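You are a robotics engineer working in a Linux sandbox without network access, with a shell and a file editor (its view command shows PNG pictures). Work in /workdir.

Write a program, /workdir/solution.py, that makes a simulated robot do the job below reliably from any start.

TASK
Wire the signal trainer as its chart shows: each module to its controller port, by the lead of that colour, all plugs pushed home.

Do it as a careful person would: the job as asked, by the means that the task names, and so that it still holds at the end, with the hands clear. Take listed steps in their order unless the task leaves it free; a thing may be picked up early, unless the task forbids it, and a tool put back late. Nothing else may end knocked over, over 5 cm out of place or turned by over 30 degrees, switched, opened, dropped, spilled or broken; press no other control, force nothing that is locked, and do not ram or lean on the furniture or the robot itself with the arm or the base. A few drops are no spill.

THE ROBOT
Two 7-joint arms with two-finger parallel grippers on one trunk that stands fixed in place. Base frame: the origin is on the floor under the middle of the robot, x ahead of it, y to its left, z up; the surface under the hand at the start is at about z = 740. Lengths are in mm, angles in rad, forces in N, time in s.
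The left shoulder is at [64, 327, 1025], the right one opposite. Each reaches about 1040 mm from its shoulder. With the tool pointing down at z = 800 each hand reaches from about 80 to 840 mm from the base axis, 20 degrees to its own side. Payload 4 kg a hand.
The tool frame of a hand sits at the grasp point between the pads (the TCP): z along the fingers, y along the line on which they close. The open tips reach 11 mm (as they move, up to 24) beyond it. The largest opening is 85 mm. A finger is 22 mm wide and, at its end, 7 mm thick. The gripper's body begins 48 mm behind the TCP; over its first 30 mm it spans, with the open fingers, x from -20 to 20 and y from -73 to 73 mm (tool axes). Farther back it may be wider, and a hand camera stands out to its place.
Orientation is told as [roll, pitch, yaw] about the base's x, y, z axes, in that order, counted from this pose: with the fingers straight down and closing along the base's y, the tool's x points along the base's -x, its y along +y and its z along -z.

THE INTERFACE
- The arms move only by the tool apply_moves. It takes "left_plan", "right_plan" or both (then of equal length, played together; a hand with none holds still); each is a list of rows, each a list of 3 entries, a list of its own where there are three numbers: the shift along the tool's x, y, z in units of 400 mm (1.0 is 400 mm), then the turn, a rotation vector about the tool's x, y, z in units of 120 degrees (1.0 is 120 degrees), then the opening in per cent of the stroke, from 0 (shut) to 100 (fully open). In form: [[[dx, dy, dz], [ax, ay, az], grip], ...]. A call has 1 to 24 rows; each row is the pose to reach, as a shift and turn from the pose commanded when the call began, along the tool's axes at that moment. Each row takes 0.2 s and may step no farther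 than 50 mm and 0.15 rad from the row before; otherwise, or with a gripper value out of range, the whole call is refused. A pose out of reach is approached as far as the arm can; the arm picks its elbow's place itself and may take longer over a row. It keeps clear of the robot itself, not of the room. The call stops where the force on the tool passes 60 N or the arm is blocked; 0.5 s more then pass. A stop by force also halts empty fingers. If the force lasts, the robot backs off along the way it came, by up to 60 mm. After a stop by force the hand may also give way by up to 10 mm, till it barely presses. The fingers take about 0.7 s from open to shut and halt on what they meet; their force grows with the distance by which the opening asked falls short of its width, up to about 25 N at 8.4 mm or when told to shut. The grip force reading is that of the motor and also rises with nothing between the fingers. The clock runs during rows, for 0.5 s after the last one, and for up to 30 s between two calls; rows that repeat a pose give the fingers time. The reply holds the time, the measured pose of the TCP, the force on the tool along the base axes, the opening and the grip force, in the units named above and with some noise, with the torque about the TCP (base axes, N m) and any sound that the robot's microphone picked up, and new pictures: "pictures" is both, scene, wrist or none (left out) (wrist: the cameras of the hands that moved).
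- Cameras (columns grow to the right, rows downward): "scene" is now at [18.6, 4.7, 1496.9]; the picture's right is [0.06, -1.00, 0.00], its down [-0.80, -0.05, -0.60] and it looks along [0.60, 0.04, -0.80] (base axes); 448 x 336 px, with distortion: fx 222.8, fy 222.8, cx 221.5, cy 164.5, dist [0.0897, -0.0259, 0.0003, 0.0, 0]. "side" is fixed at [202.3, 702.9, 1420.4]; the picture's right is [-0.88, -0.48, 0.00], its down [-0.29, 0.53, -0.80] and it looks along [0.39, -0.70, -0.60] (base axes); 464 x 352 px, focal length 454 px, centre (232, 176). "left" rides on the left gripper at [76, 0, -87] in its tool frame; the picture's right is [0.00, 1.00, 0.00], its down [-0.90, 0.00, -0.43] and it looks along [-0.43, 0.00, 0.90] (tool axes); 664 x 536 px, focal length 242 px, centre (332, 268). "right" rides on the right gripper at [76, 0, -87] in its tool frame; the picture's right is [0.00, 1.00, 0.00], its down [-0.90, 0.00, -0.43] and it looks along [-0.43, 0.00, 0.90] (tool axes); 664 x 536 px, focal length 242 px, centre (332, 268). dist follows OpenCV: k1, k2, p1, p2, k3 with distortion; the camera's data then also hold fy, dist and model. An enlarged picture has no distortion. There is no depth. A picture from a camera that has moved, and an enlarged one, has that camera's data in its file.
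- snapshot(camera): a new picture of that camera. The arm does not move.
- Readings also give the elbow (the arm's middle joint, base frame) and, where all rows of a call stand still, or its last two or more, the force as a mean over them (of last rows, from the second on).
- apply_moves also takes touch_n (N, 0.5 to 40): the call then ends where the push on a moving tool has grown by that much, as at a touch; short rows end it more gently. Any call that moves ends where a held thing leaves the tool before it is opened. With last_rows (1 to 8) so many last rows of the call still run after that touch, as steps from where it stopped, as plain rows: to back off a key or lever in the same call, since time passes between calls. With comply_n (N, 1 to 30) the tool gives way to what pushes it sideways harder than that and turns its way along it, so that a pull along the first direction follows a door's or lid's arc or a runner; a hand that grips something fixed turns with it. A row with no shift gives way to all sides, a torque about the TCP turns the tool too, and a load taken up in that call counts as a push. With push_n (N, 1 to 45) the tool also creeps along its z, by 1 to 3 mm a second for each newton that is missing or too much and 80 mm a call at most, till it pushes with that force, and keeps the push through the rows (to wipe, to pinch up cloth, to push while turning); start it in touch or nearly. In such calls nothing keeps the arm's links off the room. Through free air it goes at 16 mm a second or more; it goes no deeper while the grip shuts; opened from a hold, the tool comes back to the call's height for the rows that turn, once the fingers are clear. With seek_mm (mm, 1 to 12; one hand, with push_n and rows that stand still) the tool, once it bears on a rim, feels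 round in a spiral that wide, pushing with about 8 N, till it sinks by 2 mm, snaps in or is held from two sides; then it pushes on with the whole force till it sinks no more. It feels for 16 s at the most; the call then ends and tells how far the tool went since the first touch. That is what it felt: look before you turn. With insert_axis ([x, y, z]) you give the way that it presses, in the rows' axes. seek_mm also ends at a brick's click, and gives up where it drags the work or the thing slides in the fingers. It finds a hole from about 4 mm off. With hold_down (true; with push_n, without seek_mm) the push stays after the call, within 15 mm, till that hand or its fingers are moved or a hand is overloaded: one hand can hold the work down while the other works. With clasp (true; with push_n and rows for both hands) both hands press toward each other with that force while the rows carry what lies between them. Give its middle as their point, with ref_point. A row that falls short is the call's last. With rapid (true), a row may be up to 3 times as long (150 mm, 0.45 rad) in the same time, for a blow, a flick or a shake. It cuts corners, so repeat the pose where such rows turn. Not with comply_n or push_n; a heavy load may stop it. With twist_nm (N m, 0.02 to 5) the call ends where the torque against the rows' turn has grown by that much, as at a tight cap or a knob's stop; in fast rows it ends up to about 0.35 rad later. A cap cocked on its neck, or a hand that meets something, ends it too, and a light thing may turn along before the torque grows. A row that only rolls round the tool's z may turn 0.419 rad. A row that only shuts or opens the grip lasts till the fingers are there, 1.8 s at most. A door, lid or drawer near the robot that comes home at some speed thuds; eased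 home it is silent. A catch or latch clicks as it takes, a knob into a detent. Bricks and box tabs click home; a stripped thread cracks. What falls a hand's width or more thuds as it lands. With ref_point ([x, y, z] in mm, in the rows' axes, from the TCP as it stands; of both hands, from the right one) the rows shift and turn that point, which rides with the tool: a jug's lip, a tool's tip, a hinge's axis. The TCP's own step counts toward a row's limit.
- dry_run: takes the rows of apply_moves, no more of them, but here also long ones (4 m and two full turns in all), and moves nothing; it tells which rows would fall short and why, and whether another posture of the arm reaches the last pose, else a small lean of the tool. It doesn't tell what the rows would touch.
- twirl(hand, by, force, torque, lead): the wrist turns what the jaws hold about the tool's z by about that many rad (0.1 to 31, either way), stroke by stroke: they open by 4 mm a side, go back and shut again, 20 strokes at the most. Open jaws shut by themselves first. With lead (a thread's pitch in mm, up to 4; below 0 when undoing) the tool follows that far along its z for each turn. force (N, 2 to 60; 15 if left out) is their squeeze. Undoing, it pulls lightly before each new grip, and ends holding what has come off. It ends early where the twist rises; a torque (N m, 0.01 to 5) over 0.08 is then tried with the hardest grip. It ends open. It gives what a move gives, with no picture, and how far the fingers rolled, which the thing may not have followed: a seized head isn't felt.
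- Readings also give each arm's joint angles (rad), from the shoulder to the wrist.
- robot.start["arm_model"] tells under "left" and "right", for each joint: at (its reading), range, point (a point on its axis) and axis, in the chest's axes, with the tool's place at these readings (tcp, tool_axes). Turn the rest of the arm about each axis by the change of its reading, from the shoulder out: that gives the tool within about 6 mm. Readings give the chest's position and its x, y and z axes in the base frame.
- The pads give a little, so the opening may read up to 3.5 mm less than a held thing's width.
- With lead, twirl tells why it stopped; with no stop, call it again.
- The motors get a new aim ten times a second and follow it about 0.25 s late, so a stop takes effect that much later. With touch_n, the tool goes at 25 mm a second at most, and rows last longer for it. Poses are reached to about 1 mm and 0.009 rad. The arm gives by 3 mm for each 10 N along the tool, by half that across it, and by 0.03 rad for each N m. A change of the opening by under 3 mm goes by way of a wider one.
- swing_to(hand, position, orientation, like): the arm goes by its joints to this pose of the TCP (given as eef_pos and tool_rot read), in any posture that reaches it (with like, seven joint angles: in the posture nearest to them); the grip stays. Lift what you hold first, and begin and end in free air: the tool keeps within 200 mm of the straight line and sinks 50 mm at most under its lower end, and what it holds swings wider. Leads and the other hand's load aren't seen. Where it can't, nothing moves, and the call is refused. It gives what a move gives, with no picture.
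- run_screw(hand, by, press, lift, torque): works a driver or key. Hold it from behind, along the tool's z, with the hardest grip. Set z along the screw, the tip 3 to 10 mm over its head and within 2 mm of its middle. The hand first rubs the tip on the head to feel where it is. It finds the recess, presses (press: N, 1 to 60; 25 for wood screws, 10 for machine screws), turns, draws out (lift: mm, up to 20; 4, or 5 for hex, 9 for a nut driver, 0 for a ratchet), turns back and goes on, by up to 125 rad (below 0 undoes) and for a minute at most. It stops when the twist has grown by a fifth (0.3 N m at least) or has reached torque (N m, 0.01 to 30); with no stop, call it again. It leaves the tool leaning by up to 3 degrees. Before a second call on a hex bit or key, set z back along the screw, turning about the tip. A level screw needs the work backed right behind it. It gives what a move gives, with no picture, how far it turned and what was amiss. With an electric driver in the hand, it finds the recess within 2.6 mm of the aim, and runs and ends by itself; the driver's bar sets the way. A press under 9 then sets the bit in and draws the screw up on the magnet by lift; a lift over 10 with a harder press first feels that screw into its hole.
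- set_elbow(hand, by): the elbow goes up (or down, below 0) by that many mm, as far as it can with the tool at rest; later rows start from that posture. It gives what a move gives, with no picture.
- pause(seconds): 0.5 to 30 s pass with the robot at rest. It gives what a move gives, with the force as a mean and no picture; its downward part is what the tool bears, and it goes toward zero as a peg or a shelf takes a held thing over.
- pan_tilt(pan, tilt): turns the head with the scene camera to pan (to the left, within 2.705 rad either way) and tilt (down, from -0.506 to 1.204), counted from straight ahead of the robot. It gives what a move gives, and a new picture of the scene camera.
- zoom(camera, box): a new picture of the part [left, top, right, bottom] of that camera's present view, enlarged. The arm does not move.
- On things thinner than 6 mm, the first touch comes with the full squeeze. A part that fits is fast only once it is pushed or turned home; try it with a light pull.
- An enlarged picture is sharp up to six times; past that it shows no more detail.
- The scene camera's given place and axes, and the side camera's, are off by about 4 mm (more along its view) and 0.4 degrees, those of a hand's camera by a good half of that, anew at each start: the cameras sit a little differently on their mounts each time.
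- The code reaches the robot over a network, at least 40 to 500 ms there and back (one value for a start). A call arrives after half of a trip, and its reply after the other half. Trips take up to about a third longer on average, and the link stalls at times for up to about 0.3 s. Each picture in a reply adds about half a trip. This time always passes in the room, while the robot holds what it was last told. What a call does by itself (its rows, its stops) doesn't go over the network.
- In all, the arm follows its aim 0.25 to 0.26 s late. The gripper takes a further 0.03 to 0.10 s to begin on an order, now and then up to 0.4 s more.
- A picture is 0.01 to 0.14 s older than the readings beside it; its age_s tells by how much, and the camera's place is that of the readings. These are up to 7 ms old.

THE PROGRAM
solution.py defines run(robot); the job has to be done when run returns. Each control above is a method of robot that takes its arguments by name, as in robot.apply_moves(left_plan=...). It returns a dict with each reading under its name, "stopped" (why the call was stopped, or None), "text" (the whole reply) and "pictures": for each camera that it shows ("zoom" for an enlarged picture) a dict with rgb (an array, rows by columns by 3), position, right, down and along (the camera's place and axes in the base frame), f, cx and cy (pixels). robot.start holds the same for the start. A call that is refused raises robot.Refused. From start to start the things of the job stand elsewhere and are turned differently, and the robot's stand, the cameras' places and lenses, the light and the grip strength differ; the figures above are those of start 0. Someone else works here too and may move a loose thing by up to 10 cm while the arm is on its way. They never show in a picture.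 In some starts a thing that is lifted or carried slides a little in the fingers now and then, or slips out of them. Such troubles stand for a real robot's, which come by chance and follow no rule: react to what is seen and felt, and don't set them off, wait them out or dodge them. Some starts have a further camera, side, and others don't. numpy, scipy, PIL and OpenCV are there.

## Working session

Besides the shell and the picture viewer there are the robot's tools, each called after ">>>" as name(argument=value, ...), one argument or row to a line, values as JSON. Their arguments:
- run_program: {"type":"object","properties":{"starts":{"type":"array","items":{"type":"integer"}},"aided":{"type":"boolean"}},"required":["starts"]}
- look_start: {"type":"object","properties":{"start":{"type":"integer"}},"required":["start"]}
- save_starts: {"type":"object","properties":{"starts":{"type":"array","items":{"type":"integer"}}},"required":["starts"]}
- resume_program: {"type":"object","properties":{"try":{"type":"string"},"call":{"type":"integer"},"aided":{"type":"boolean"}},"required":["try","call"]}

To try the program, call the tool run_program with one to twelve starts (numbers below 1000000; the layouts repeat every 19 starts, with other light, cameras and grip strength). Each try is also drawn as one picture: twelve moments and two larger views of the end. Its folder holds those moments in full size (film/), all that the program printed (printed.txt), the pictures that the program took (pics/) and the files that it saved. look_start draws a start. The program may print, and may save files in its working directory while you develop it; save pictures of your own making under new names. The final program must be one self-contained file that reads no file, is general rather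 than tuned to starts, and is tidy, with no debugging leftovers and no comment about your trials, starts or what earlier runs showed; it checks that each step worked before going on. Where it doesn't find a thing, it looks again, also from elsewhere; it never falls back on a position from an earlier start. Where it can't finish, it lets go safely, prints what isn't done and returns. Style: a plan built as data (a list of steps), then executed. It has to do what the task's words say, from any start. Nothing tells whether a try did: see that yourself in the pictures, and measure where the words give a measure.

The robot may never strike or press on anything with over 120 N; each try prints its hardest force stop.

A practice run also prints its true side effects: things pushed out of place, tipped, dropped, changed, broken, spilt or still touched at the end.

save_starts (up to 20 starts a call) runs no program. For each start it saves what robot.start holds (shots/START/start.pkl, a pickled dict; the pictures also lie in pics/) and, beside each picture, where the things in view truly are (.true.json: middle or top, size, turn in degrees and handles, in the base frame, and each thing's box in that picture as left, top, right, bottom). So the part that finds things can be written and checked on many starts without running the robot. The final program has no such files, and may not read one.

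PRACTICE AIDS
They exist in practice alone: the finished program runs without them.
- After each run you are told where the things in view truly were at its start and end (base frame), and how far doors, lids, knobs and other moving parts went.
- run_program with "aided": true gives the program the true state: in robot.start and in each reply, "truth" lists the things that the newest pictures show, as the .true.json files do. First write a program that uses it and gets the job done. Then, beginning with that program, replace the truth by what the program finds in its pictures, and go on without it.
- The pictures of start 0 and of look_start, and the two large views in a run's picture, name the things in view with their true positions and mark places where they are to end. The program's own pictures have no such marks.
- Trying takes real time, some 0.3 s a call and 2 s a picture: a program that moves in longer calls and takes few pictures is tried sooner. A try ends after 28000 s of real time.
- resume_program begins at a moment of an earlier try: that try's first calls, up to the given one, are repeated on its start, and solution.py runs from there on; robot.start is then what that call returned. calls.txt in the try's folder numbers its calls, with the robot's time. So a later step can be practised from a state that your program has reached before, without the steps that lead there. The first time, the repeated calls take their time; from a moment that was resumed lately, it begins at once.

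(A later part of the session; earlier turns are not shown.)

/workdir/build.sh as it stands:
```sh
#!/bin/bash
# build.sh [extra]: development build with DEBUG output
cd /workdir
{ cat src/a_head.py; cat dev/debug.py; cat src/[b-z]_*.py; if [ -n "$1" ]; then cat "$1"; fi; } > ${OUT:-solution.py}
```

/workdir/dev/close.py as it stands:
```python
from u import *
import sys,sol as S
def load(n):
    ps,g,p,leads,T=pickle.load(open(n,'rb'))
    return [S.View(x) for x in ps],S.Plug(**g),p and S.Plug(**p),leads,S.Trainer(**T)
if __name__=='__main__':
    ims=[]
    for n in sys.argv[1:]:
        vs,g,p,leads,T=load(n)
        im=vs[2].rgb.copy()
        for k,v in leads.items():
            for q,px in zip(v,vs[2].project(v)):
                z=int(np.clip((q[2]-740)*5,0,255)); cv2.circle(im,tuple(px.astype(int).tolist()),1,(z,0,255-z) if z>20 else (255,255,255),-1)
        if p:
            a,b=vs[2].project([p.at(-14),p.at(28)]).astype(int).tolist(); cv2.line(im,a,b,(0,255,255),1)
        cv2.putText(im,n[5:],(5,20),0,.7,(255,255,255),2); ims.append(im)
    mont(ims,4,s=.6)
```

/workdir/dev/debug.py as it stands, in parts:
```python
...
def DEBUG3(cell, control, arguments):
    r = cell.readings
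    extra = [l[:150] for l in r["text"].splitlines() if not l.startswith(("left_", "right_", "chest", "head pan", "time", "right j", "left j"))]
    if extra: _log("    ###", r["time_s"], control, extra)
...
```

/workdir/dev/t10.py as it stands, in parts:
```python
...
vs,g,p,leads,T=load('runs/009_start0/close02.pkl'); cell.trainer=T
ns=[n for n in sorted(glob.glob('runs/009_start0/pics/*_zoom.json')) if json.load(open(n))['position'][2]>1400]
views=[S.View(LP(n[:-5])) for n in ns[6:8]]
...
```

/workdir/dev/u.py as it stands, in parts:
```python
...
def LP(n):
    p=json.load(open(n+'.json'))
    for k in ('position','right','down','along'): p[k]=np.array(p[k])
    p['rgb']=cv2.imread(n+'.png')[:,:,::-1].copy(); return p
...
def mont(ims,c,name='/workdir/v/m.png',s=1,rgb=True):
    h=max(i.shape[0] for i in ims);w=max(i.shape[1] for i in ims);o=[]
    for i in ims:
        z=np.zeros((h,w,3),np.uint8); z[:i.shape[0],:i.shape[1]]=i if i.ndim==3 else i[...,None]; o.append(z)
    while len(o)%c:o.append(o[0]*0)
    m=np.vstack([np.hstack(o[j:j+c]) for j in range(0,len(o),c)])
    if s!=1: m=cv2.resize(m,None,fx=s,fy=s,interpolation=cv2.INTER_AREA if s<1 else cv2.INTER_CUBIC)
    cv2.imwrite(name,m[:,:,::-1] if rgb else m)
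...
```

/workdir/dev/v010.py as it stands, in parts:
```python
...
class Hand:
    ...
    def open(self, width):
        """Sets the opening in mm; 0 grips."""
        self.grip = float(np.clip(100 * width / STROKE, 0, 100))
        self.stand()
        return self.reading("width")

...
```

View /workdir/v/m.png

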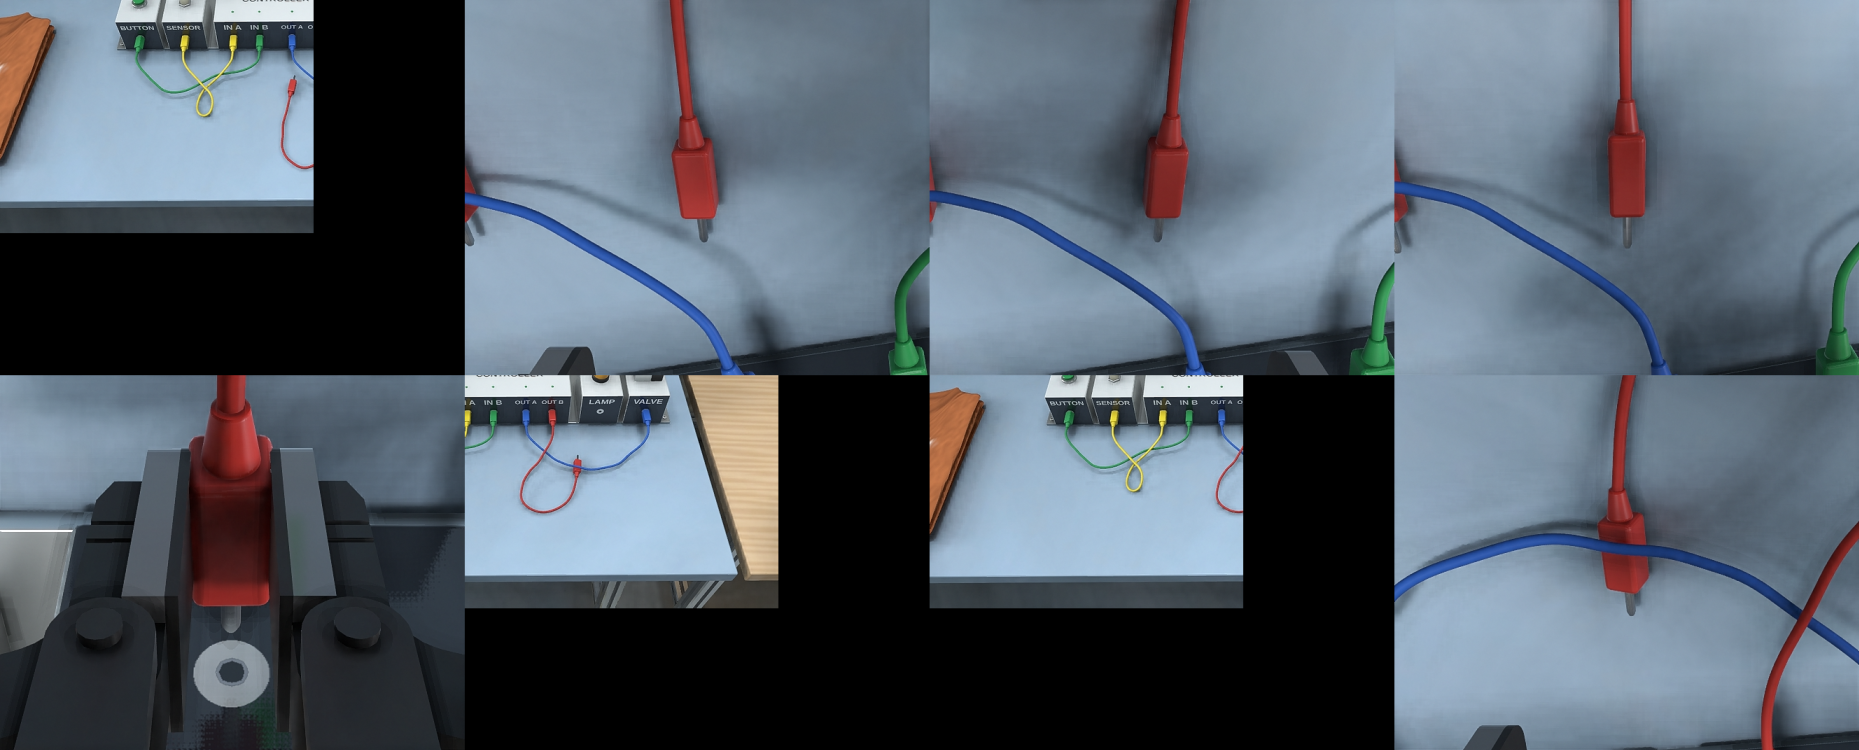

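```bash
cd /workdir && sed -i 's/"left_", "right_", "chest"/"stops so far", "left_", "right_", "chest"/' dev/debug.py; grep -v "\['stops so far: 1'\]" runs/010_start13/log.txt | awk '/yellow lead at SENSOR and IN A 375.2/,/===== connect the blue lead at VALVE and OUT A 866/' | cut -c1-200
```

```text
  # ===== connect the yellow lead at SENSOR and IN A 375.2
  # survey {'yellow': [(125, 93, -120)], 'green': [(120, -78, 0), (125, 13, 6)], 'blue': [(81, 279, 24), (50, 197, 18)]} seated 3
  # split swing [227. 208. 192. 152. 119.  80.  33.  16.  27.   3.  28.]
  # fit [477.39 161.96 749.81] [  -4.2   -2.8 -117.7] 1.0
  # truth err [3.46 0.19 1.91] None yaw -359.7 tilt 90 2.8
  # saved 5 {'red': 0, 'yellow': 56, 'green': 2501, 'blue': 121}
  # grasp right 1.0 24.0 -4 0.1
  # target Target(colour='yellow', socket='IN A', mate='SENSOR') [122.34  92.56  11.22]
  # gripped 13.2 [-1.12  1.16  0.84] [-0.62  0.65  2.32]
  # fit [562.56 152.54 778.85] [-0.9  0.5  0.1] 0.97
  # ring score 0.9469888
  # held [-4.41  0.   16.53] [-5.33 -0.28 20.39] tip shift [-0.9  -0.34  4.15] 0.97 ring [ 0.   -0.23  0.73]
  # truth err [-0.44 -0.46 -1.17] [-1.75 -0.18  2.6 ] yaw 0.1 tilt 86 -0.5
  # aim [-2.28  0.36 -0.6 ]
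  # pushed [-2.28  0.36 -0.6 ] [ 0.1  0.7 -0.6] []
  # pushed [ 0.52  0.96 -0.4 ] [-6.87 -2.64  1.88] []
  # pushed [ 0.92  1.16 -0.2 ] [-14.91  -5.04   4.18] []
    ### 439.1 apply_moves ['the right tool went since the first touch: [7.5, -2.6, 2.9]', 'stopped in row 3 (right hand): it sank and bears again, or is held from two sides; the commanded pose is now 
  # sought [ 8.32 -1.34  2.7 ] [-8.3  -1.35  0.49] []
  # pushed [ 8.32 -1.34  2.7 ] [-8.3  -1.35  0.49] []
  # pushed [ 8.52 -1.24  3.  ] [-10.11  -4.1    2.67] []
  # pushed [ 9.92 -1.14  3.4 ] [-17.79  -7.07   4.93] []
  # pushed [10.82 -0.94  3.2 ] [-22.31  -9.27   6.43] []
  # eased [11.22 -1.34  2.5 ] [-3.52  1.8  -0.95] []
  # failed the plug did not snap in 13.4
  # rest [ 90.   100.     6.35] -28.503638360159353 57.584720195551874
  # TROUBLE the plug did not snap in 
  # ===== connect the yellow lead at SENSOR and IN A 468.3
  # survey {'yellow': [(75, 83, -90)], 'green': [(120, -77, 6), (125, 13, 6)], 'blue': [(67, 209, -12), (78, 281, -12)]} seated 3
  # split swing [226. 195. 172. 125. 108.  70.  54.  46.  26.  46.  84.]
  # fit [520.04 152.99 752.32] [-15.8  22.6 -71.7] 1.0
  # truth err [-1.38 -0.76  0.55] None yaw -5.7 tilt 68 -22.6
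  # saved 6 {'red': 0, 'yellow': 91, 'green': 276, 'blue': 0}
  # grasp right 1.0 24.0 -4 0.2
  # target Target(colour='yellow', socket='IN A', mate='SENSOR') [79.7  83.49 13.73]
  # gripped 13.2 [-0.09  0.15 -0.77] [ 0.05 -0.02  0.13]
  # fit [562.24 153.28 780.09] [ 0.9 -7.9 -0.1] 1.0
  # ring score 0.95113504
  # held [-3.97 -0.   15.2 ] [-3.28 -0.28 17.49] tip shift [ 0.19 -0.33 -1.57] 1.0 ring [ 0.   -0.14  0.55]
  # truth err [-0.78 -0.72 -0.64] [-0.53 -0.43  1.47] yaw -0.1 tilt 94 7.9
  # aim [-3.14 -0.35  0.04]
  # pushed [-3.14 -0.35  0.04] [ 0.1 -0.2 -0.3] []
  # pushed [1.06 0.85 1.54] [-8.61 -3.9   3.72] []
  # pushed [1.56 1.15 1.94] [-17.5   -8.63   7.67] []
    ### 528.0 apply_moves ['the right tool went since the first touch: [7.5, -2.7, 0.4]', 'stopped in row 3 (right hand): it sank and bears again, or is held from two sides; the commanded pose is now 
  # sought [ 9.06 -1.65  2.34] [-9.63 -2.35  1.81] []
  # pushed [ 9.06 -1.65  2.34] [-9.63 -2.35  1.81] []
  # pushed [ 9.26 -1.55  2.54] [-10.56  -4.67   2.7 ] []
  # pushed [ 9.56 -1.45  2.74] [-19.02  -7.86   5.66] []
  # eased [ 9.46 -1.85  2.34] [-3.29  2.13 -0.8 ] []
  # failed the plug did not snap in 13.2
  # rest [ 90.   100.     6.35] -28.503638360159353 81.98780397107853
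  # TROUBLE the plug did not snap in 
  # ===== connect the yellow lead at SENSOR and IN A 555.2
  # survey {'yellow': [(76, 87, -90)], 'green': [(120, -77, 6), (125, 13, 6)], 'blue': [(74, 222, -6), (78, 281, -12)]} seated 3
  # split swing [226. 195. 172. 125. 108.  69.  53.  45.  25.  46.  85.]
  # fit [519.73 156.88 751.35] [-10.7  22.4 -71.6] 1.0
  # truth err [-0.69 -0.88 -0.42] None yaw -3.6 tilt 68 -22.4
  # saved 7 {'red': 0, 'yellow': 99, 'green': 52, 'blue': 0}
  # grasp right 1.0 24.0 -4 0.2
  # target Target(colour='yellow', socket='IN A', mate='SENSOR') [80.01 87.37 12.75]
  # gripped 13.3 [-0.56  0.21 -0.2 ] [-0.01 -0.01 -0.27]
  # fit [561.91 153.68 781.1 ] [-0.4 -6.3 -0.5] 1.0
  # ring score 0.94386244
  # held [-4.17  0.   15.65] [-3.09 -0.46 16.77] tip shift [ 0.64 -0.7  -1.82] 1.0 ring [ 0.   -0.07  0.77]
  # truth err [-0.1  -0.34  0.32] [0.74 0.14 1.42] yaw -0.5 tilt 94 6.3
  # aim [-2.   -0.75 -0.11]
  # pushed [-2.   -0.75 -0.11] [-0.1  0.1 -0.1] []
  # pushed [ 1.   -0.05  1.59] [-6.07 -2.15  2.8 ] []
  # pushed [ 6.6  -0.05  2.49] [-7.84 -2.8   4.08] []
  # pushed [8.6  0.05 2.79] [-13.84  -6.17   6.41] []
    ### 616.5 apply_moves ['heard: snap']
  # pushed [12.9  -0.05  2.89] [-15.69  -6.27   6.91] ['heard: snap']
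  # eased [12.9  -0.35  2.79] [-3.76  1.41  0.69] ['heard: snap']
  # ===== connect the blue lead at VALVE and OUT A 627.0
  # survey {'green': [(120, -77, 6), (125, 13, 6)], 'blue': [(74, 222, -6), (78, 281, -12)]} seated 4
  # fit [521.07 292.65 747.09] [ 0.7 -0.1 -6.1] 1.0
  # truth err [ 0.05 -0.56 -0.9 ] None yaw -0.1 tilt 90 0.1
  # saved 8 {'red': 0, 'yellow': 1054, 'green': 0, 'blue': 2524}
  # grasp left 1.0 24.0 -4 0.2
  # target Target(colour='blue', socket='OUT A', mate='VALVE') [ 78.33 223.14   8.5 ]
    ### 657.8 apply_moves ["stopped in row 10 (left hand): the force on the tool changed by as much as was asked; the commanded pose now lies on the row's line, as far along as t"]
  # touched [-0.78  0.43  0.49]
  # gripped 13.0 [-0.88  0.53  1.29] [ 0.07 -0.07 -0.01]
  # landing [ 130.   -231.99  386.35]
  # fit [561.14  37.67 783.19] [-0.8 -2.   0. ] 1.0
  # ring score 0.9448632
  # held [-4.71 -0.   20.86] [-4.75 -0.02 22.  ] tip shift [-0.19  0.01  0.28] 1.0 ring [-0.    0.45  0.02]
  # truth err [ 0.14 -0.33 -0.74] [-0.12 -0.32  0.31] yaw 0.0 tilt 89 2.0
  # aim [-3.31 -0.4   0.26]
  # pushed [-3.31 -0.4   0.26] [0.2 0.2 1.2] []
  # pushed [ 1.99 -0.2   0.36] [-8.55  2.54  3.66] []
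  # pushed [9.09 0.2  1.16] [-7.45  1.09  5.11] []
    ### 708.6 apply_moves ['heard: snap']
  # pushed [14.29 -0.1   1.16] [-9.58  2.37  5.74] ['heard: snap']
  # pushed [14.29 -0.1   1.16] [-11.25   3.28   5.95] ['heard: snap']
  # pushed [14.39 -0.1   1.26] [-14.73   4.06   7.25] ['heard: snap']
  # eased [14.29  0.    1.16] [-2.39 -0.94  0.35] ['heard: snap']
  # ===== connect the blue lead at VALVE and OUT A 721.3
  # survey {'green': [(121, -78, 0), (125, 13, 6)], 'blue': [(12, -29, 6)]} seated 5
  # fit [585.74  37.67 784.47] [0.7 0.4 0.3] 0.87
  # truth err [-0.26 -0.31 -0.54] None yaw 0.3 tilt 90 -0.4
  # saved 9 {'red': 4415, 'yellow': 0, 'green': 0, 'blue': 199}
  # rest [  90.   -125.      6.35] 0.1442513963818095 35.6931365951495
  # set aside right 3.6 15.6 [-44.34  -3.66  52.25]
  # gripped 2.3 [-0.42 -0.81  0.  ] [-0.08 -0.31 -0.1 ]
    ### 764.2 apply_moves ['stops so far: 1', 'stopped in row 7 (right hand): the arm was blocked; the commanded pose is now the measured one']
  # TROUBLE stopped in row 7 (right hand): the arm was blocked; the commanded pose is now the measured one 
  # ===== connect the blue lead at VALVE and OUT A 769.7
  # survey {'green': [(120, -78, 0), (125, 13, 6)], 'blue': [(100, -176, -66)]} seated 5
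  # fit [ 499.7  -104.8   747.65] [-25.6  -0.4 -65.6] 1.0
  # truth err [ 1.52  0.38 -0.33] None yaw -179.6 tilt 90 0.4
  # saved 10 {'red': 1451, 'yellow': 0, 'green': 0, 'blue': 55}
  # rest [  90.   -125.      6.35] 0.1442513963818095 35.6931365951495
  # set aside right 3.6 15.6 [-15.95  32.13  18.35]
    ### 801.2 apply_moves ['stops so far: 1', "stopped in row 9 (right hand): the force on the tool changed by as much as was asked; the commanded pose now lies on the row's line, as far along as t"]
  # touched [-0.41  0.49  1.01]
  # gripped 5.5 [-0.41 -0.31  1.21] [-0.29 -0.23  0.49]
  # ===== connect the blue lead at VALVE and OUT A 822.1
  # survey {'green': [(119, -78, 0), (125, 13, 6)], 'blue': [(76, -152, -36)]} seated 5
  # split swing [226. 201. 174. 152. 113.  82.  59.  41.  30.  36.  45.]
  # fit [519.66 -80.02 748.09] [ 54.3  -2.1 -33.7] 1.0
  # truth err [0.32 0.87 0.16] None yaw -182.7 tilt 92 2.1
  # saved 11 {'red': 909, 'yellow': 0, 'green': 0, 'blue': 51}
  # rest [  90.   -200.      6.35] -28.503638360159353 36.6742416417845
  # set aside right 3.6 10.6 [-44.13  26.18  20.06]
  # gripped 2.6 [-0.83  0.14  0.8 ] [-0.97 -0.21  2.7 ]
  # ===== connect the blue lead at VALVE and OUT A 866.9
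```

```bash
cd /workdir && OUT=dev/sol.py ./build.sh && ./py dev/close.py runs/010_start13/close{03,05,06,07,08,09,10,11}.pkl
```

```text
(no output)
```

View /workdir/v/m.png

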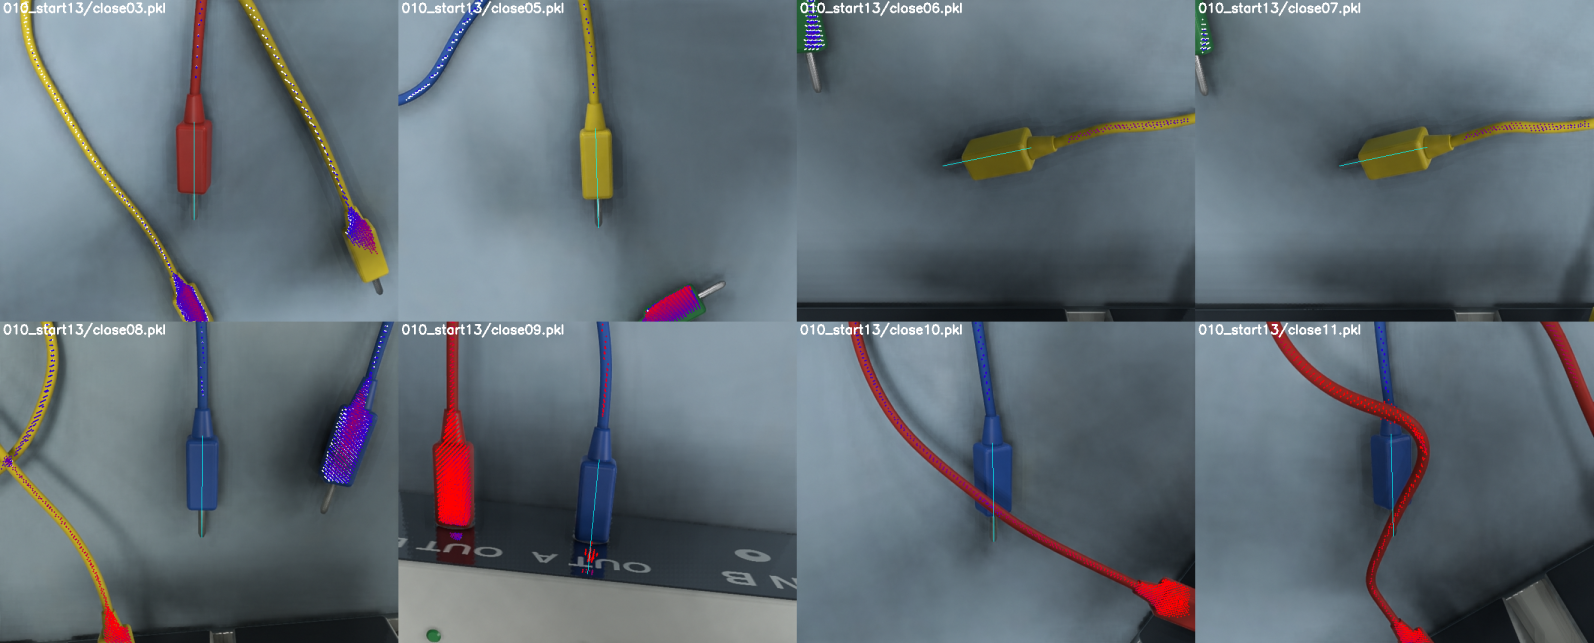

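```bash
cd /workdir && grep -E "=====|TROUBLE|failed|set aside|sought|landing|touched|target|survey|rest|saved" runs/010_start15/log.txt | grep -v "check the" | cut -c1-200 | awk '/blue lead/{f=1} f'; echo; grep -B14 -A3 "failed" runs/010_start6/log.txt | cut -c1-200
```

```text
  # ===== connect the blue lead at VALVE and OUT A 273.0
  # survey {'red': [(61, -138, 0), (68, -47, 6)], 'yellow': [(214, -83, -12), (229, -172, -12)], 'blue': [(155, 334, 24), (124, 249, 24)]} seated 2
  # saved 3 {'red': 0, 'yellow': 0, 'green': 207, 'blue': 88}
  # target Target(colour='blue', socket='OUT A', mate='VALVE') [127.93 248.14   5.78]
  # landing [ 130.   -191.99  386.35]
  # ===== connect the blue lead at VALVE and OUT A 375.6
  # survey {'red': [(60, -137, 0), (66, -48, 6)], 'yellow': [(213, -83, -12), (229, -172, -12)], 'blue': [(102, -150, -42)]} seated 3
  # saved 4 {'red': 2282, 'yellow': 0, 'green': 0, 'blue': 52}
  # TROUBLE no plug of it can be taken hold of 
  # ===== connect the blue lead at VALVE and OUT A 395.7
  # survey {'red': [(60, -137, 0), (66, -48, 6)], 'yellow': [(213, -83, -12), (229, -172, -12)], 'blue': [(102, -150, -42)]} seated 3
  # saved 5 {'red': 2281, 'yellow': 0, 'green': 0, 'blue': 54}
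  # TROUBLE no plug of it can be taken hold of 
  # ===== connect the blue lead at VALVE and OUT A 421.6
  # survey {'red': [(60, -137, 0), (66, -48, 6)], 'yellow': [(213, -83, -12), (229, -172, -12)], 'blue': [(102, -150, -42)]} seated 3
  # saved 6 {'red': 2284, 'yellow': 0, 'green': 0, 'blue': 54}
  # TROUBLE no plug of it can be taken hold of 
  # ===== connect the blue lead at VALVE and OUT A 448.1
  # survey {'red': [(60, -137, 0), (66, -48, 6)], 'yellow': [(214, -83, -12), (229, -172, -12)], 'blue': [(102, -150, -42)]} seated 3
  # saved 7 {'red': 2245, 'yellow': 0, 'green': 0, 'blue': 51}
  # TROUBLE no plug of it can be taken hold of 
  # ===== connect the blue lead at VALVE and OUT A 474.3
  # survey {'red': [(60, -137, 0), (66, -48, 6)], 'yellow': [(213, -83, -12), (229, -172, -12)], 'blue': [(102, -150, -42)]} seated 3
  # saved 8 {'red': 2264, 'yellow': 0, 'green': 0, 'blue': 47}
  # TROUBLE no plug of it can be taken hold of 
  # ===== connect the blue lead at VALVE and OUT A 500.0
  # survey {'red': [(60, -137, 0), (66, -48, 6)], 'yellow': [(214, -83, -12), (229, -172, -12)], 'blue': [(102, -150, -42)]} seated 3
  # saved 9 {'red': 2329, 'yellow': 0, 'green': 0, 'blue': 51}
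  # rest [ 140.   -175.      6.35] -28.697350477496236 44.77722635447622
  # set aside right 3.6 15.6 [-25.22  22.22  24.86]
  # ===== connect the red lead at LAMP and OUT B 560.2
  # survey {'red': [(59, -136, 0), (66, -49, 12)], 'yellow': [(213, -83, -12), (229, -172, -12)], 'blue': [(139, -182, -60)]} seated 3
  # saved 10 {'red': 52, 'yellow': 0, 'green': 0, 'blue': 0}
  # target Target(colour='red', socket='OUT B', mate='LAMP') [  64.27 -136.15    7.83]
  # landing [ 130.   -243.96  386.35]
  # ===== connect the red lead at LAMP and OUT B 664.1
  # survey {'red': [(125, -230, -54)], 'yellow': [(221, -183, -78), (84, -102, -42)], 'blue': [(142, -184, -66)]} seated 4
  # saved 11 {'red': 62, 'yellow': 0, 'green': 0, 'blue': 1758}
  # target Target(colour='red', socket='LAMP', mate='OUT B') [ 128.05 -229.07    7.72]
  # ===== connect the yellow lead at SENSOR and IN A 744.2
  # survey {'yellow': [(221, -183, -78), (84, -101, -42)], 'blue': [(143, -185, -72)]} seated 5
  # saved 12 {'red': 3182, 'yellow': 79, 'green': 0, 'blue': 142}
  # saved 13 {'red': 132, 'yellow': 55, 'green': 0, 'blue': 1934}
  # target Target(colour='yellow', socket='IN A', mate='SENSOR') [ 224.3  -180.32    8.89]
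  # landing [190.   163.95 386.35]
  # ===== connect the yellow lead at SENSOR and IN A 865.4
  # survey {'yellow': [(145, 189, 48)], 'blue': [(146, -185, -72)]} seated 6
  # saved 14 {'red': 0, 'yellow': 47, 'green': 224, 'blue': 0}
  # target Target(colour='yellow', socket='SENSOR', mate='IN A') [150.21 187.65   8.  ]
  # survey {'blue': [(144, -186, -66)]} seated 7
  # ===== connect the blue lead at VALVE and OUT A 1042.8
  # survey {'blue': [(144, -186, -66)]} seated 7
  # saved 15 {'red': 328, 'yellow': 0, 'green': 0, 'blue': 44}
  # rest [ 140.   -225.      6.35] -57.34524023403739 39.81205847478876
  # set aside right 12.7 19.7 [-1.69 -2.26 18.35]
  # ===== connect the blue lead at VALVE and OUT A 1094.0
  # survey {'blue': [(132, -228, -60)]} seated 7
  # saved 16 {'red': 176, 'yellow': 0, 'green': 0, 'blue': 55}
  # target Target(colour='blue', socket='VALVE', mate='OUT A') [ 136.64 -225.22    8.4 ]
  # sought [14.43  0.28  1.05] [-7.68 -0.25  2.04] ['heard: snap']
  # survey {} seated 8

  # gripped 13.0 [ 0.32 -0.14  0.28] [-0.3  -0.19  0.31]
  # fit [613.29 290.59 785.28] [ -0.7 -10.2  -0. ] 0.97
  # ring score 0.9214351
  # held [-3.73 -0.   19.82] [-3.4   0.63 19.67] tip shift [-0.19  0.75 -5.03] 0.97 ring [-0.    0.09 -0.  ]
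  # truth err [0.25 0.59 1.63] [ 0.64 -0.05  1.2 ] yaw -0.0 tilt 90 10.2
  # aim [-3.25  0.08 -0.29]
  # pushed [-3.25  0.08 -0.29] [0.2 0.5 0. ] []
  # pushed [ 0.95  0.18 -0.19] [-10.16   0.72   3.37] []
    ### 403.3 apply_moves ['the left tool went since the first touch: [6.8, 0.2, 6.8]', 'stopped in row 3 (left hand): it sank and bears again, or is held from two sides; the commanded pose is now the
  # sought [7.75 0.28 6.61] [-7.93  0.15  0.03] []
  # pushed [7.75 0.28 6.61] [-7.93  0.15  0.03] []
  # pushed [8.15 0.18 6.91] [-13.62   0.76   5.15] []
  # pushed [8.65 0.28 7.11] [-25.08   1.82   8.28] []
  # eased [8.15 0.48 6.51] [-4.81  0.38 -0.69] []
  # failed the plug did not snap in 13.1
  # rest [ 90.   175.     6.35] 28.731537755358325 39.395431207184416
    ### 430.4 apply_moves ["stopped in row 9 (left hand): the force on the tool changed by as much as was asked; the commanded pose now lies on the row's line, as far along as th"]
  # TROUBLE the plug did not snap in 
```

```bash
cd /workdir && cat > dev/st.py <<'E'
import re,sys,glob,numpy as np
np.set_printoptions(suppress=True,precision=2,linewidth=200)
def arrs(l): return [np.array(a.split(),float) for a in re.findall(r'\[([-0-9.e ]+)\]',l)]
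rows=[]
for d in sys.argv[1:]:
    L=[l for l in open(d+'/log.txt') if not l.startswith('    ###')]
    for i,l in enumerate(L):
        if l.startswith('  # held'):
            h,s,ts,*ring=arrs(l); t=L[i+1]; e,g=arrs(t)[:2]
            tilt,est=map(float,t.split('tilt')[1].split())
            col=[x for x in L[:i] if 'target' in x][-1].split("'")
            grip=[x for x in L[:i] if 'gripped' in x][-1].split()[2]
            rest=[]
            for x in L[i+2:]:
                if '=====' in x: break
                rest.append(x)
            sought=[arrs(x)[0] for x in rest if 'sought' in x]
            eased=[arrs(x)[0] for x in rest if 'eased' in x]
            true=tilt-90
            tiperr=e[2]+28*np.radians(est-true)
            gtip=g[2]+28*np.radians(0-true)
            rows.append((d[5:],col[1],col[3],float(grip),true,est,e[0],e[2],g[0],g[2],tiperr,gtip,ring[0][2] if ring else np.nan,bool(sought),eased[0][2] if eased else np.nan,eased[0][1] if eased else np.nan,any('failed' in x for x in rest)))
if __name__=='__main__':
    for r in rows:
        if r[13] or abs(r[4])>3 or abs(r[5]-r[4])>3.5: print('%s %-6s %-6s w%.1f true%3d est%5.1f e(%.1f %.1f) g(%.1f %.1f) tip%5.1f gtip%5.1f ring%5.1f seek%d dz%.1f dy%.1f fail%d'%r)
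    A=np.array([r[3:] for r in rows],float)
    print(len(A),'true pitch',A[:,1].mean(),A[:,1].std(),'est-true',(A[:,2]-A[:,1]).mean(),(A[:,2]-A[:,1]).std())
    print('tip',A[:,7].mean(),A[:,7].std(),'gtip',A[:,8].mean(),A[:,8].std(),'ring',np.nanmean(A[:,9]),np.nanstd(A[:,9]),'seeks',A[:,10].sum(),'dz',np.nanmean(A[:,11]),np.nanstd(A[:,11]))
    for c in ('red','yellow','green','blue'):
        m=np.array([r[1]==c for r in rows]); print(c,(A[m,2]-A[m,1]).mean().round(1),(A[m,2]-A[m,1]).std().round(1),A[m,7].mean().round(1),A[m,11].mean().round(1))
E
./py dev/st.py runs/010_*
```

```text
010_start10 yellow SENSOR w12.9 true  0 est  2.5 e(1.8 -1.2) g(1.0 -1.0) tip  0.0 gtip -1.0 ring  0.2 seek1 dz1.8 dy0.2 fail0
010_start11 red    LAMP   w13.2 true -1 est  0.9 e(-0.9 2.5) g(0.6 2.3) tip  3.4 gtip  2.8 ring -0.2 seek1 dz2.8 dy-0.4 fail0
010_start12 red    LAMP   w12.7 true -2 est  1.3 e(0.3 -0.1) g(-0.2 0.9) tip  1.5 gtip  1.9 ring  0.3 seek1 dz2.1 dy-0.4 fail0
010_start12 blue   VALVE  w13.0 true -2 est  1.3 e(-0.6 0.3) g(0.2 1.7) tip  2.0 gtip  2.7 ring  0.3 seek1 dz3.6 dy0.2 fail0
010_start13 red    OUT B  w13.3 true -1 est  2.7 e(1.4 -1.3) g(0.3 -1.0) tip  0.5 gtip -0.5 ring  0.3 seek0 dz1.5 dy-0.1 fail0
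010_start13 red    LAMP   w13.3 true -1 est  1.4 e(-0.8 -0.7) g(-0.3 0.2) tip  0.5 gtip  0.7 ring  0.4 seek1 dz3.0 dy-0.5 fail0
010_start13 yellow SENSOR w13.3 true -1 est  2.3 e(0.9 -1.6) g(0.4 -1.2) tip  0.0 gtip -0.7 ring  0.6 seek1 dz2.2 dy0.1 fail0
010_start13 yellow IN A   w13.2 true -4 est -0.5 e(-0.4 -1.2) g(-1.8 2.6) tip  0.5 gtip  4.6 ring  0.7 seek1 dz2.5 dy-1.3 fail1
010_start13 yellow IN A   w13.2 true  4 est  7.9 e(-0.8 -0.6) g(-0.5 1.5) tip  1.3 gtip -0.5 ring  0.6 seek1 dz2.3 dy-1.9 fail1
010_start13 yellow IN A   w13.3 true  4 est  6.3 e(-0.1 0.3) g(0.7 1.4) tip  1.4 gtip -0.5 ring  0.8 seek0 dz2.8 dy-0.3 fail0
010_start13 blue   VALVE  w15.4 true  1 est  1.8 e(-0.1 -0.1) g(0.7 0.3) tip  0.3 gtip -0.2 ring  0.3 seek1 dz2.4 dy-0.7 fail0
010_start13 green  IN B   w13.0 true  0 est  3.5 e(0.1 -0.8) g(0.4 0.2) tip  0.9 gtip  0.2 ring  0.2 seek1 dz2.7 dy1.6 fail0
010_start13 green  BUTTON w12.7 true  0 est  1.7 e(-0.7 0.3) g(1.1 1.3) tip  1.2 gtip  1.3 ring  0.8 seek1 dz2.5 dy0.5 fail0
010_start15 green  IN B   w13.2 true  0 est  3.6 e(1.1 -1.4) g(0.7 -1.4) tip  0.4 gtip -1.4 ring  nan seek0 dz0.7 dy-1.3 fail0
010_start15 green  BUTTON w13.3 true  1 est  3.8 e(0.1 -0.5) g(-0.1 -0.0) tip  0.8 gtip -0.5 ring -0.5 seek1 dz2.4 dy0.3 fail0
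010_start15 blue   VALVE  w13.8 true -1 est  0.0 e(-0.2 0.4) g(-2.7 0.9) tip  0.9 gtip  1.4 ring -0.0 seek1 dz1.1 dy0.3 fail0
010_start2 yellow IN A   w13.1 true  0 est  2.1 e(1.1 -0.4) g(-0.6 -0.4) tip  0.6 gtip -0.4 ring -0.2 seek1 dz1.4 dy-2.0 fail0
010_start2 green  IN B   w13.4 true  1 est  2.5 e(-0.4 0.0) g(-1.4 0.1) tip  0.8 gtip -0.4 ring -0.3 seek1 dz1.9 dy-1.2 fail0
010_start2 green  BUTTON w12.9 true  0 est  2.5 e(-0.6 1.1) g(-1.0 1.8) tip  2.3 gtip  1.8 ring  0.5 seek1 dz2.6 dy1.2 fail0
010_start3 green  IN B   w13.1 true  0 est  2.5 e(0.3 0.2) g(-0.3 0.5) tip  1.5 gtip  0.5 ring  0.6 seek1 dz2.1 dy0.7 fail0
010_start3 blue   OUT A  w12.7 true  0 est  3.1 e(0.6 -0.2) g(-0.5 -0.1) tip  1.3 gtip -0.1 ring  0.8 seek1 dz2.1 dy1.8 fail0
010_start3 red    LAMP   w12.8 true  0 est  3.1 e(-0.7 -0.8) g(-1.4 0.3) tip  0.8 gtip  0.3 ring -0.6 seek1 dz1.5 dy-0.4 fail0
010_start3 red    OUT B  w12.7 true -3 est  0.1 e(0.7 -0.3) g(-0.8 2.1) tip  1.2 gtip  3.5 ring  0.9 seek1 dz1.2 dy0.8 fail0
010_start3 yellow IN A   w13.2 true  0 est  2.2 e(0.2 -0.4) g(-0.4 0.1) tip  0.6 gtip  0.1 ring  0.3 seek1 dz2.3 dy0.6 fail0
010_start3 yellow SENSOR w13.4 true -2 est  0.7 e(0.2 0.2) g(0.2 1.8) tip  1.6 gtip  2.7 ring  0.8 seek1 dz2.0 dy0.4 fail0
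010_start4 blue   VALVE  w13.5 true  0 est  2.5 e(0.7 -0.6) g(0.3 -0.7) tip  0.6 gtip -0.7 ring  0.1 seek1 dz2.0 dy-0.0 fail0
010_start4 red    OUT B  w12.8 true -1 est  0.7 e(0.7 0.1) g(1.1 0.7) tip  1.0 gtip  1.1 ring -0.0 seek1 dz1.7 dy-0.4 fail0
010_start4 blue   OUT A  w13.2 true -1 est  1.4 e(0.5 -0.1) g(-0.0 0.8) tip  1.1 gtip  1.3 ring  0.2 seek1 dz2.6 dy-0.3 fail0
010_start6 red    LAMP   w13.2 true -3 est  1.1 e(1.0 -0.5) g(0.5 0.0) tip  1.5 gtip  1.5 ring  0.1 seek1 dz2.4 dy-0.9 fail0
010_start6 red    OUT B  w12.9 true  1 est  3.5 e(1.4 -0.9) g(1.4 -0.6) tip  0.4 gtip -1.1 ring -0.2 seek1 dz1.9 dy2.1 fail0
010_start6 green  BUTTON w13.0 true  0 est 10.2 e(0.2 1.6) g(0.6 1.2) tip  6.6 gtip  1.2 ring -0.0 seek1 dz6.5 dy0.5 fail1
010_start6 yellow SENSOR w13.2 true -2 est  0.2 e(-1.4 1.2) g(-0.4 1.9) tip  2.3 gtip  2.9 ring  0.2 seek1 dz3.3 dy-2.2 fail0
010_start6 yellow IN A   w13.3 true -1 est  0.6 e(-0.9 1.1) g(-2.1 1.9) tip  1.9 gtip  2.4 ring  0.3 seek1 dz3.0 dy-1.9 fail0
010_start6 blue   VALVE  w13.0 true -1 est  1.3 e(-1.1 1.3) g(-1.9 1.9) tip  2.5 gtip  2.4 ring  0.1 seek1 dz3.4 dy-0.5 fail0
010_start7 blue   VALVE  w12.6 true -1 est  2.2 e(0.9 -0.4) g(-0.6 -0.3) tip  1.1 gtip  0.1 ring -0.7 seek1 dz2.6 dy0.4 fail0
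010_start7 green  IN B   w13.5 true  2 est  2.6 e(-0.2 1.2) g(0.9 1.7) tip  1.5 gtip  0.7 ring -0.1 seek1 dz2.1 dy-0.2 fail0
010_start7 yellow IN A   w13.5 true -1 est -0.1 e(-0.2 1.2) g(0.7 1.6) tip  1.6 gtip  2.1 ring  0.1 seek1 dz-0.8 dy1.0 fail0
010_start7 yellow SENSOR w13.4 true  0 est  2.1 e(1.1 0.3) g(1.1 1.2) tip  1.3 gtip  1.2 ring  0.1 seek1 dz1.9 dy1.0 fail0
010_start8 green  IN B   w13.1 true  1 est  3.9 e(0.6 -0.8) g(1.0 -0.4) tip  0.6 gtip -0.9 ring -0.2 seek1 dz2.4 dy1.0 fail0
010_start8 green  BUTTON w13.3 true -1 est  3.6 e(-0.1 -0.7) g(-0.6 1.1) tip  1.6 gtip  1.5 ring -0.6 seek1 dz2.6 dy0.4 fail0
010_start8 yellow SENSOR w12.9 true -1 est  1.7 e(0.5 -1.1) g(-0.4 -0.5) tip  0.2 gtip -0.0 ring -0.1 seek1 dz3.2 dy0.1 fail0
010_start8 yellow IN A   w13.2 true -1 est  0.9 e(-0.4 -0.4) g(-2.2 0.5) tip  0.5 gtip  1.0 ring -0.2 seek1 dz2.3 dy-1.5 fail0
010_start8 blue   OUT A  w13.2 true  5 est  5.8 e(-1.2 1.0) g(0.4 1.8) tip  1.4 gtip -0.7 ring -0.2 seek1 dz3.6 dy1.2 fail0
010_start8 red    LAMP   w12.8 true -3 est -0.1 e(-0.1 -0.5) g(-1.9 2.3) tip  0.9 gtip  3.8 ring  0.2 seek1 dz2.0 dy-0.1 fail0
010_start9 green  IN B   w13.1 true  0 est  2.3 e(0.9 -0.9) g(0.1 -0.7) tip  0.2 gtip -0.7 ring -0.1 seek1 dz1.5 dy1.1 fail0
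010_start9 yellow SENSOR w13.4 true  0 est  2.6 e(0.4 -0.4) g(0.0 -0.1) tip  0.9 gtip -0.1 ring  0.2 seek1 dz1.5 dy0.1 fail0
101 true pitch -0.07920792079207921 1.4737516504031385 est-true 2.1079207920792076 1.3562238759315872
tip 0.8552729442562965 1.0154621126745098 gtip 0.4357379952917555 1.408193416996662 ring -0.005599999999999994 0.3442014526407464 seeks 43.0 dz 1.5012871287128713 1.0708733026966306
red 2.2 1.2 0.7 1.2
yellow 1.8 1.1 0.9 1.6
green 2.4 1.9 1.0 1.7
blue 2.1 1.0 0.9 1.4
```

```bash
cd /workdir && cat > dev/held.py <<'E'
from u import *
import sys
def helds(d):
    out=[]
    for n in sorted(glob.glob(d+'/pics/*_zoom.json'),key=lambda n:int(os.path.basename(n).split('_')[0])):
        j=json.load(open(n))
        if j['position'][2]<915 and j['f']>700: out.append(n[:-5])
    return out
if __name__=='__main__':
    ims=[]
    for d in sys.argv[1:]:
        for n in helds(d):
            im=LP(n)['rgb']; cv2.putText(im,n[9:].replace('/pics',''),(5,25),0,.8,(255,255,255),2); ims.append(im)
    mont(ims,5,s=.55)
E
./py dev/held.py runs/010_start6; ./py - <<'E'
import sys; sys.argv=['x']+__import__('glob').glob('runs/010_*')
exec(open('dev/st.py').read().split("if __name__")[0])
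A=np.array([r[3:] for r in rows],float)
m=A[:,10]==0
print('no seek dz',A[m,11].mean(),A[m,11].std(),'tip',A[m,7].mean(),A[m,7].std(),'dy',A[m,12].mean(),A[m,12].std())
m=~m
print('seek dz',A[m,11].mean(),A[m,11].std(),'tip',A[m,7].mean(),A[m,7].std(),'dy',A[m,12].mean(),A[m,12].std())
ok=A[:,7]<5
X=np.column_stack([np.ones(len(A)),A[:,7]-A[:,8],A[:,2],A[:,9]])[ok&~np.isnan(A[:,9])]
for y,name in ((A[:,11],'dz'),(A[:,7],'tip')):
    y=y[ok&~np.isnan(A[:,9])]; c=np.linalg.lstsq(X,y,rcond=None)[0]; print(name,c,y.std(),(y-X@c).std())
print(np.corrcoef(A[ok,7],A[ok,11]))
for d in sorted(set(r[0] for r in rows)):
    m=np.array([r[0]==d for r in rows])&ok; print(d,'tip',A[m,7].mean().round(1),A[m,7].std().round(1),'dz',A[m,11].mean().round(1),A[m,11].std().round(1),'seeks',A[m,10].sum(), 'dy',A[m,12])
E
```

```text
no seek dz 0.8881034482758621 0.6157290517431536 tip 0.5701425052309396 0.8621543117871378 dy 0.1386206896551724 0.3776764181323974
seek dz 2.328372093023256 0.9954779855357511 tip 1.2398674899184066 1.0778951218333477 dy 0.020000000000000004 1.0058133351254988
dz [ 0.83 -0.38  0.4   0.71] 0.9527695842250771 0.8101763944174988
tip [ 0.68 -0.21  0.1   0.5 ] 0.8437337661221194 0.8039383719896305
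[[1.   0.51]
 [0.51 1.  ]]
010_start10 tip -0.2 0.6 dz 0.8 0.5 seeks 1.0 dy [-0.02  0.1   0.23  0.    0.23  0.23  0.24 -0.59]
010_start11 tip 1.7 1.0 dz 1.0 0.8 seeks 1.0 dy [-0.38  0.56  0.44  0.33  0.22  0.86  0.01 -0.13]
010_start12 tip 0.2 1.1 dz 1.2 1.1 seeks 2.0 dy [-0.37  0.18  0.19 -0.1  -0.09  0.36  0.29  0.24]
010_start13 tip 0.7 0.4 dz 2.3 0.5 seeks 7.0 dy [-0.12 -0.54  0.11 -1.34 -1.85 -0.35  0.   -0.73  1.57  0.53]
010_start15 tip 0.9 0.6 dz 1.1 0.7 seeks 2.0 dy [-1.28  0.3   0.05  0.53 -0.37  0.2  -0.04  0.28]
010_start2 tip 0.9 0.7 dz 1.1 0.8 seeks 3.0 dy [-1.99  0.61 -0.16  0.22  0.03  0.18 -1.16  1.18]
010_start3 tip 0.9 0.5 dz 1.5 0.7 seeks 6.0 dy [ 0.68  0.62  1.75 -0.01 -0.39  0.79  0.55  0.43  0.25]
010_start4 tip 0.5 0.8 dz 1.2 0.9 seeks 3.0 dy [ 0.7   0.36 -0.01  0.53  0.16 -0.34 -0.43 -0.2  -0.29]
010_start6 tip 1.3 0.9 dz 2.3 0.8 seeks 5.0 dy [-0.87  2.14  0.43  0.79 -2.19 -1.9  -0.24 -0.48]
010_start7 tip 1.2 0.5 dz 1.2 1.0 seeks 4.0 dy [ 0.1   0.48  0.43  0.61 -0.21  0.76  1.    1.04]
010_start8 tip 0.7 0.5 dz 2.3 0.8 seeks 6.0 dy [ 0.97  0.38  0.12 -1.49  1.19 -0.42 -0.05 -0.02]
010_start9 tip 0.7 0.4 dz 1.2 0.4 seeks 2.0 dy [ 1.07  0.24 -0.14  0.73  0.07 -0.11  0.12 -0.17]
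```

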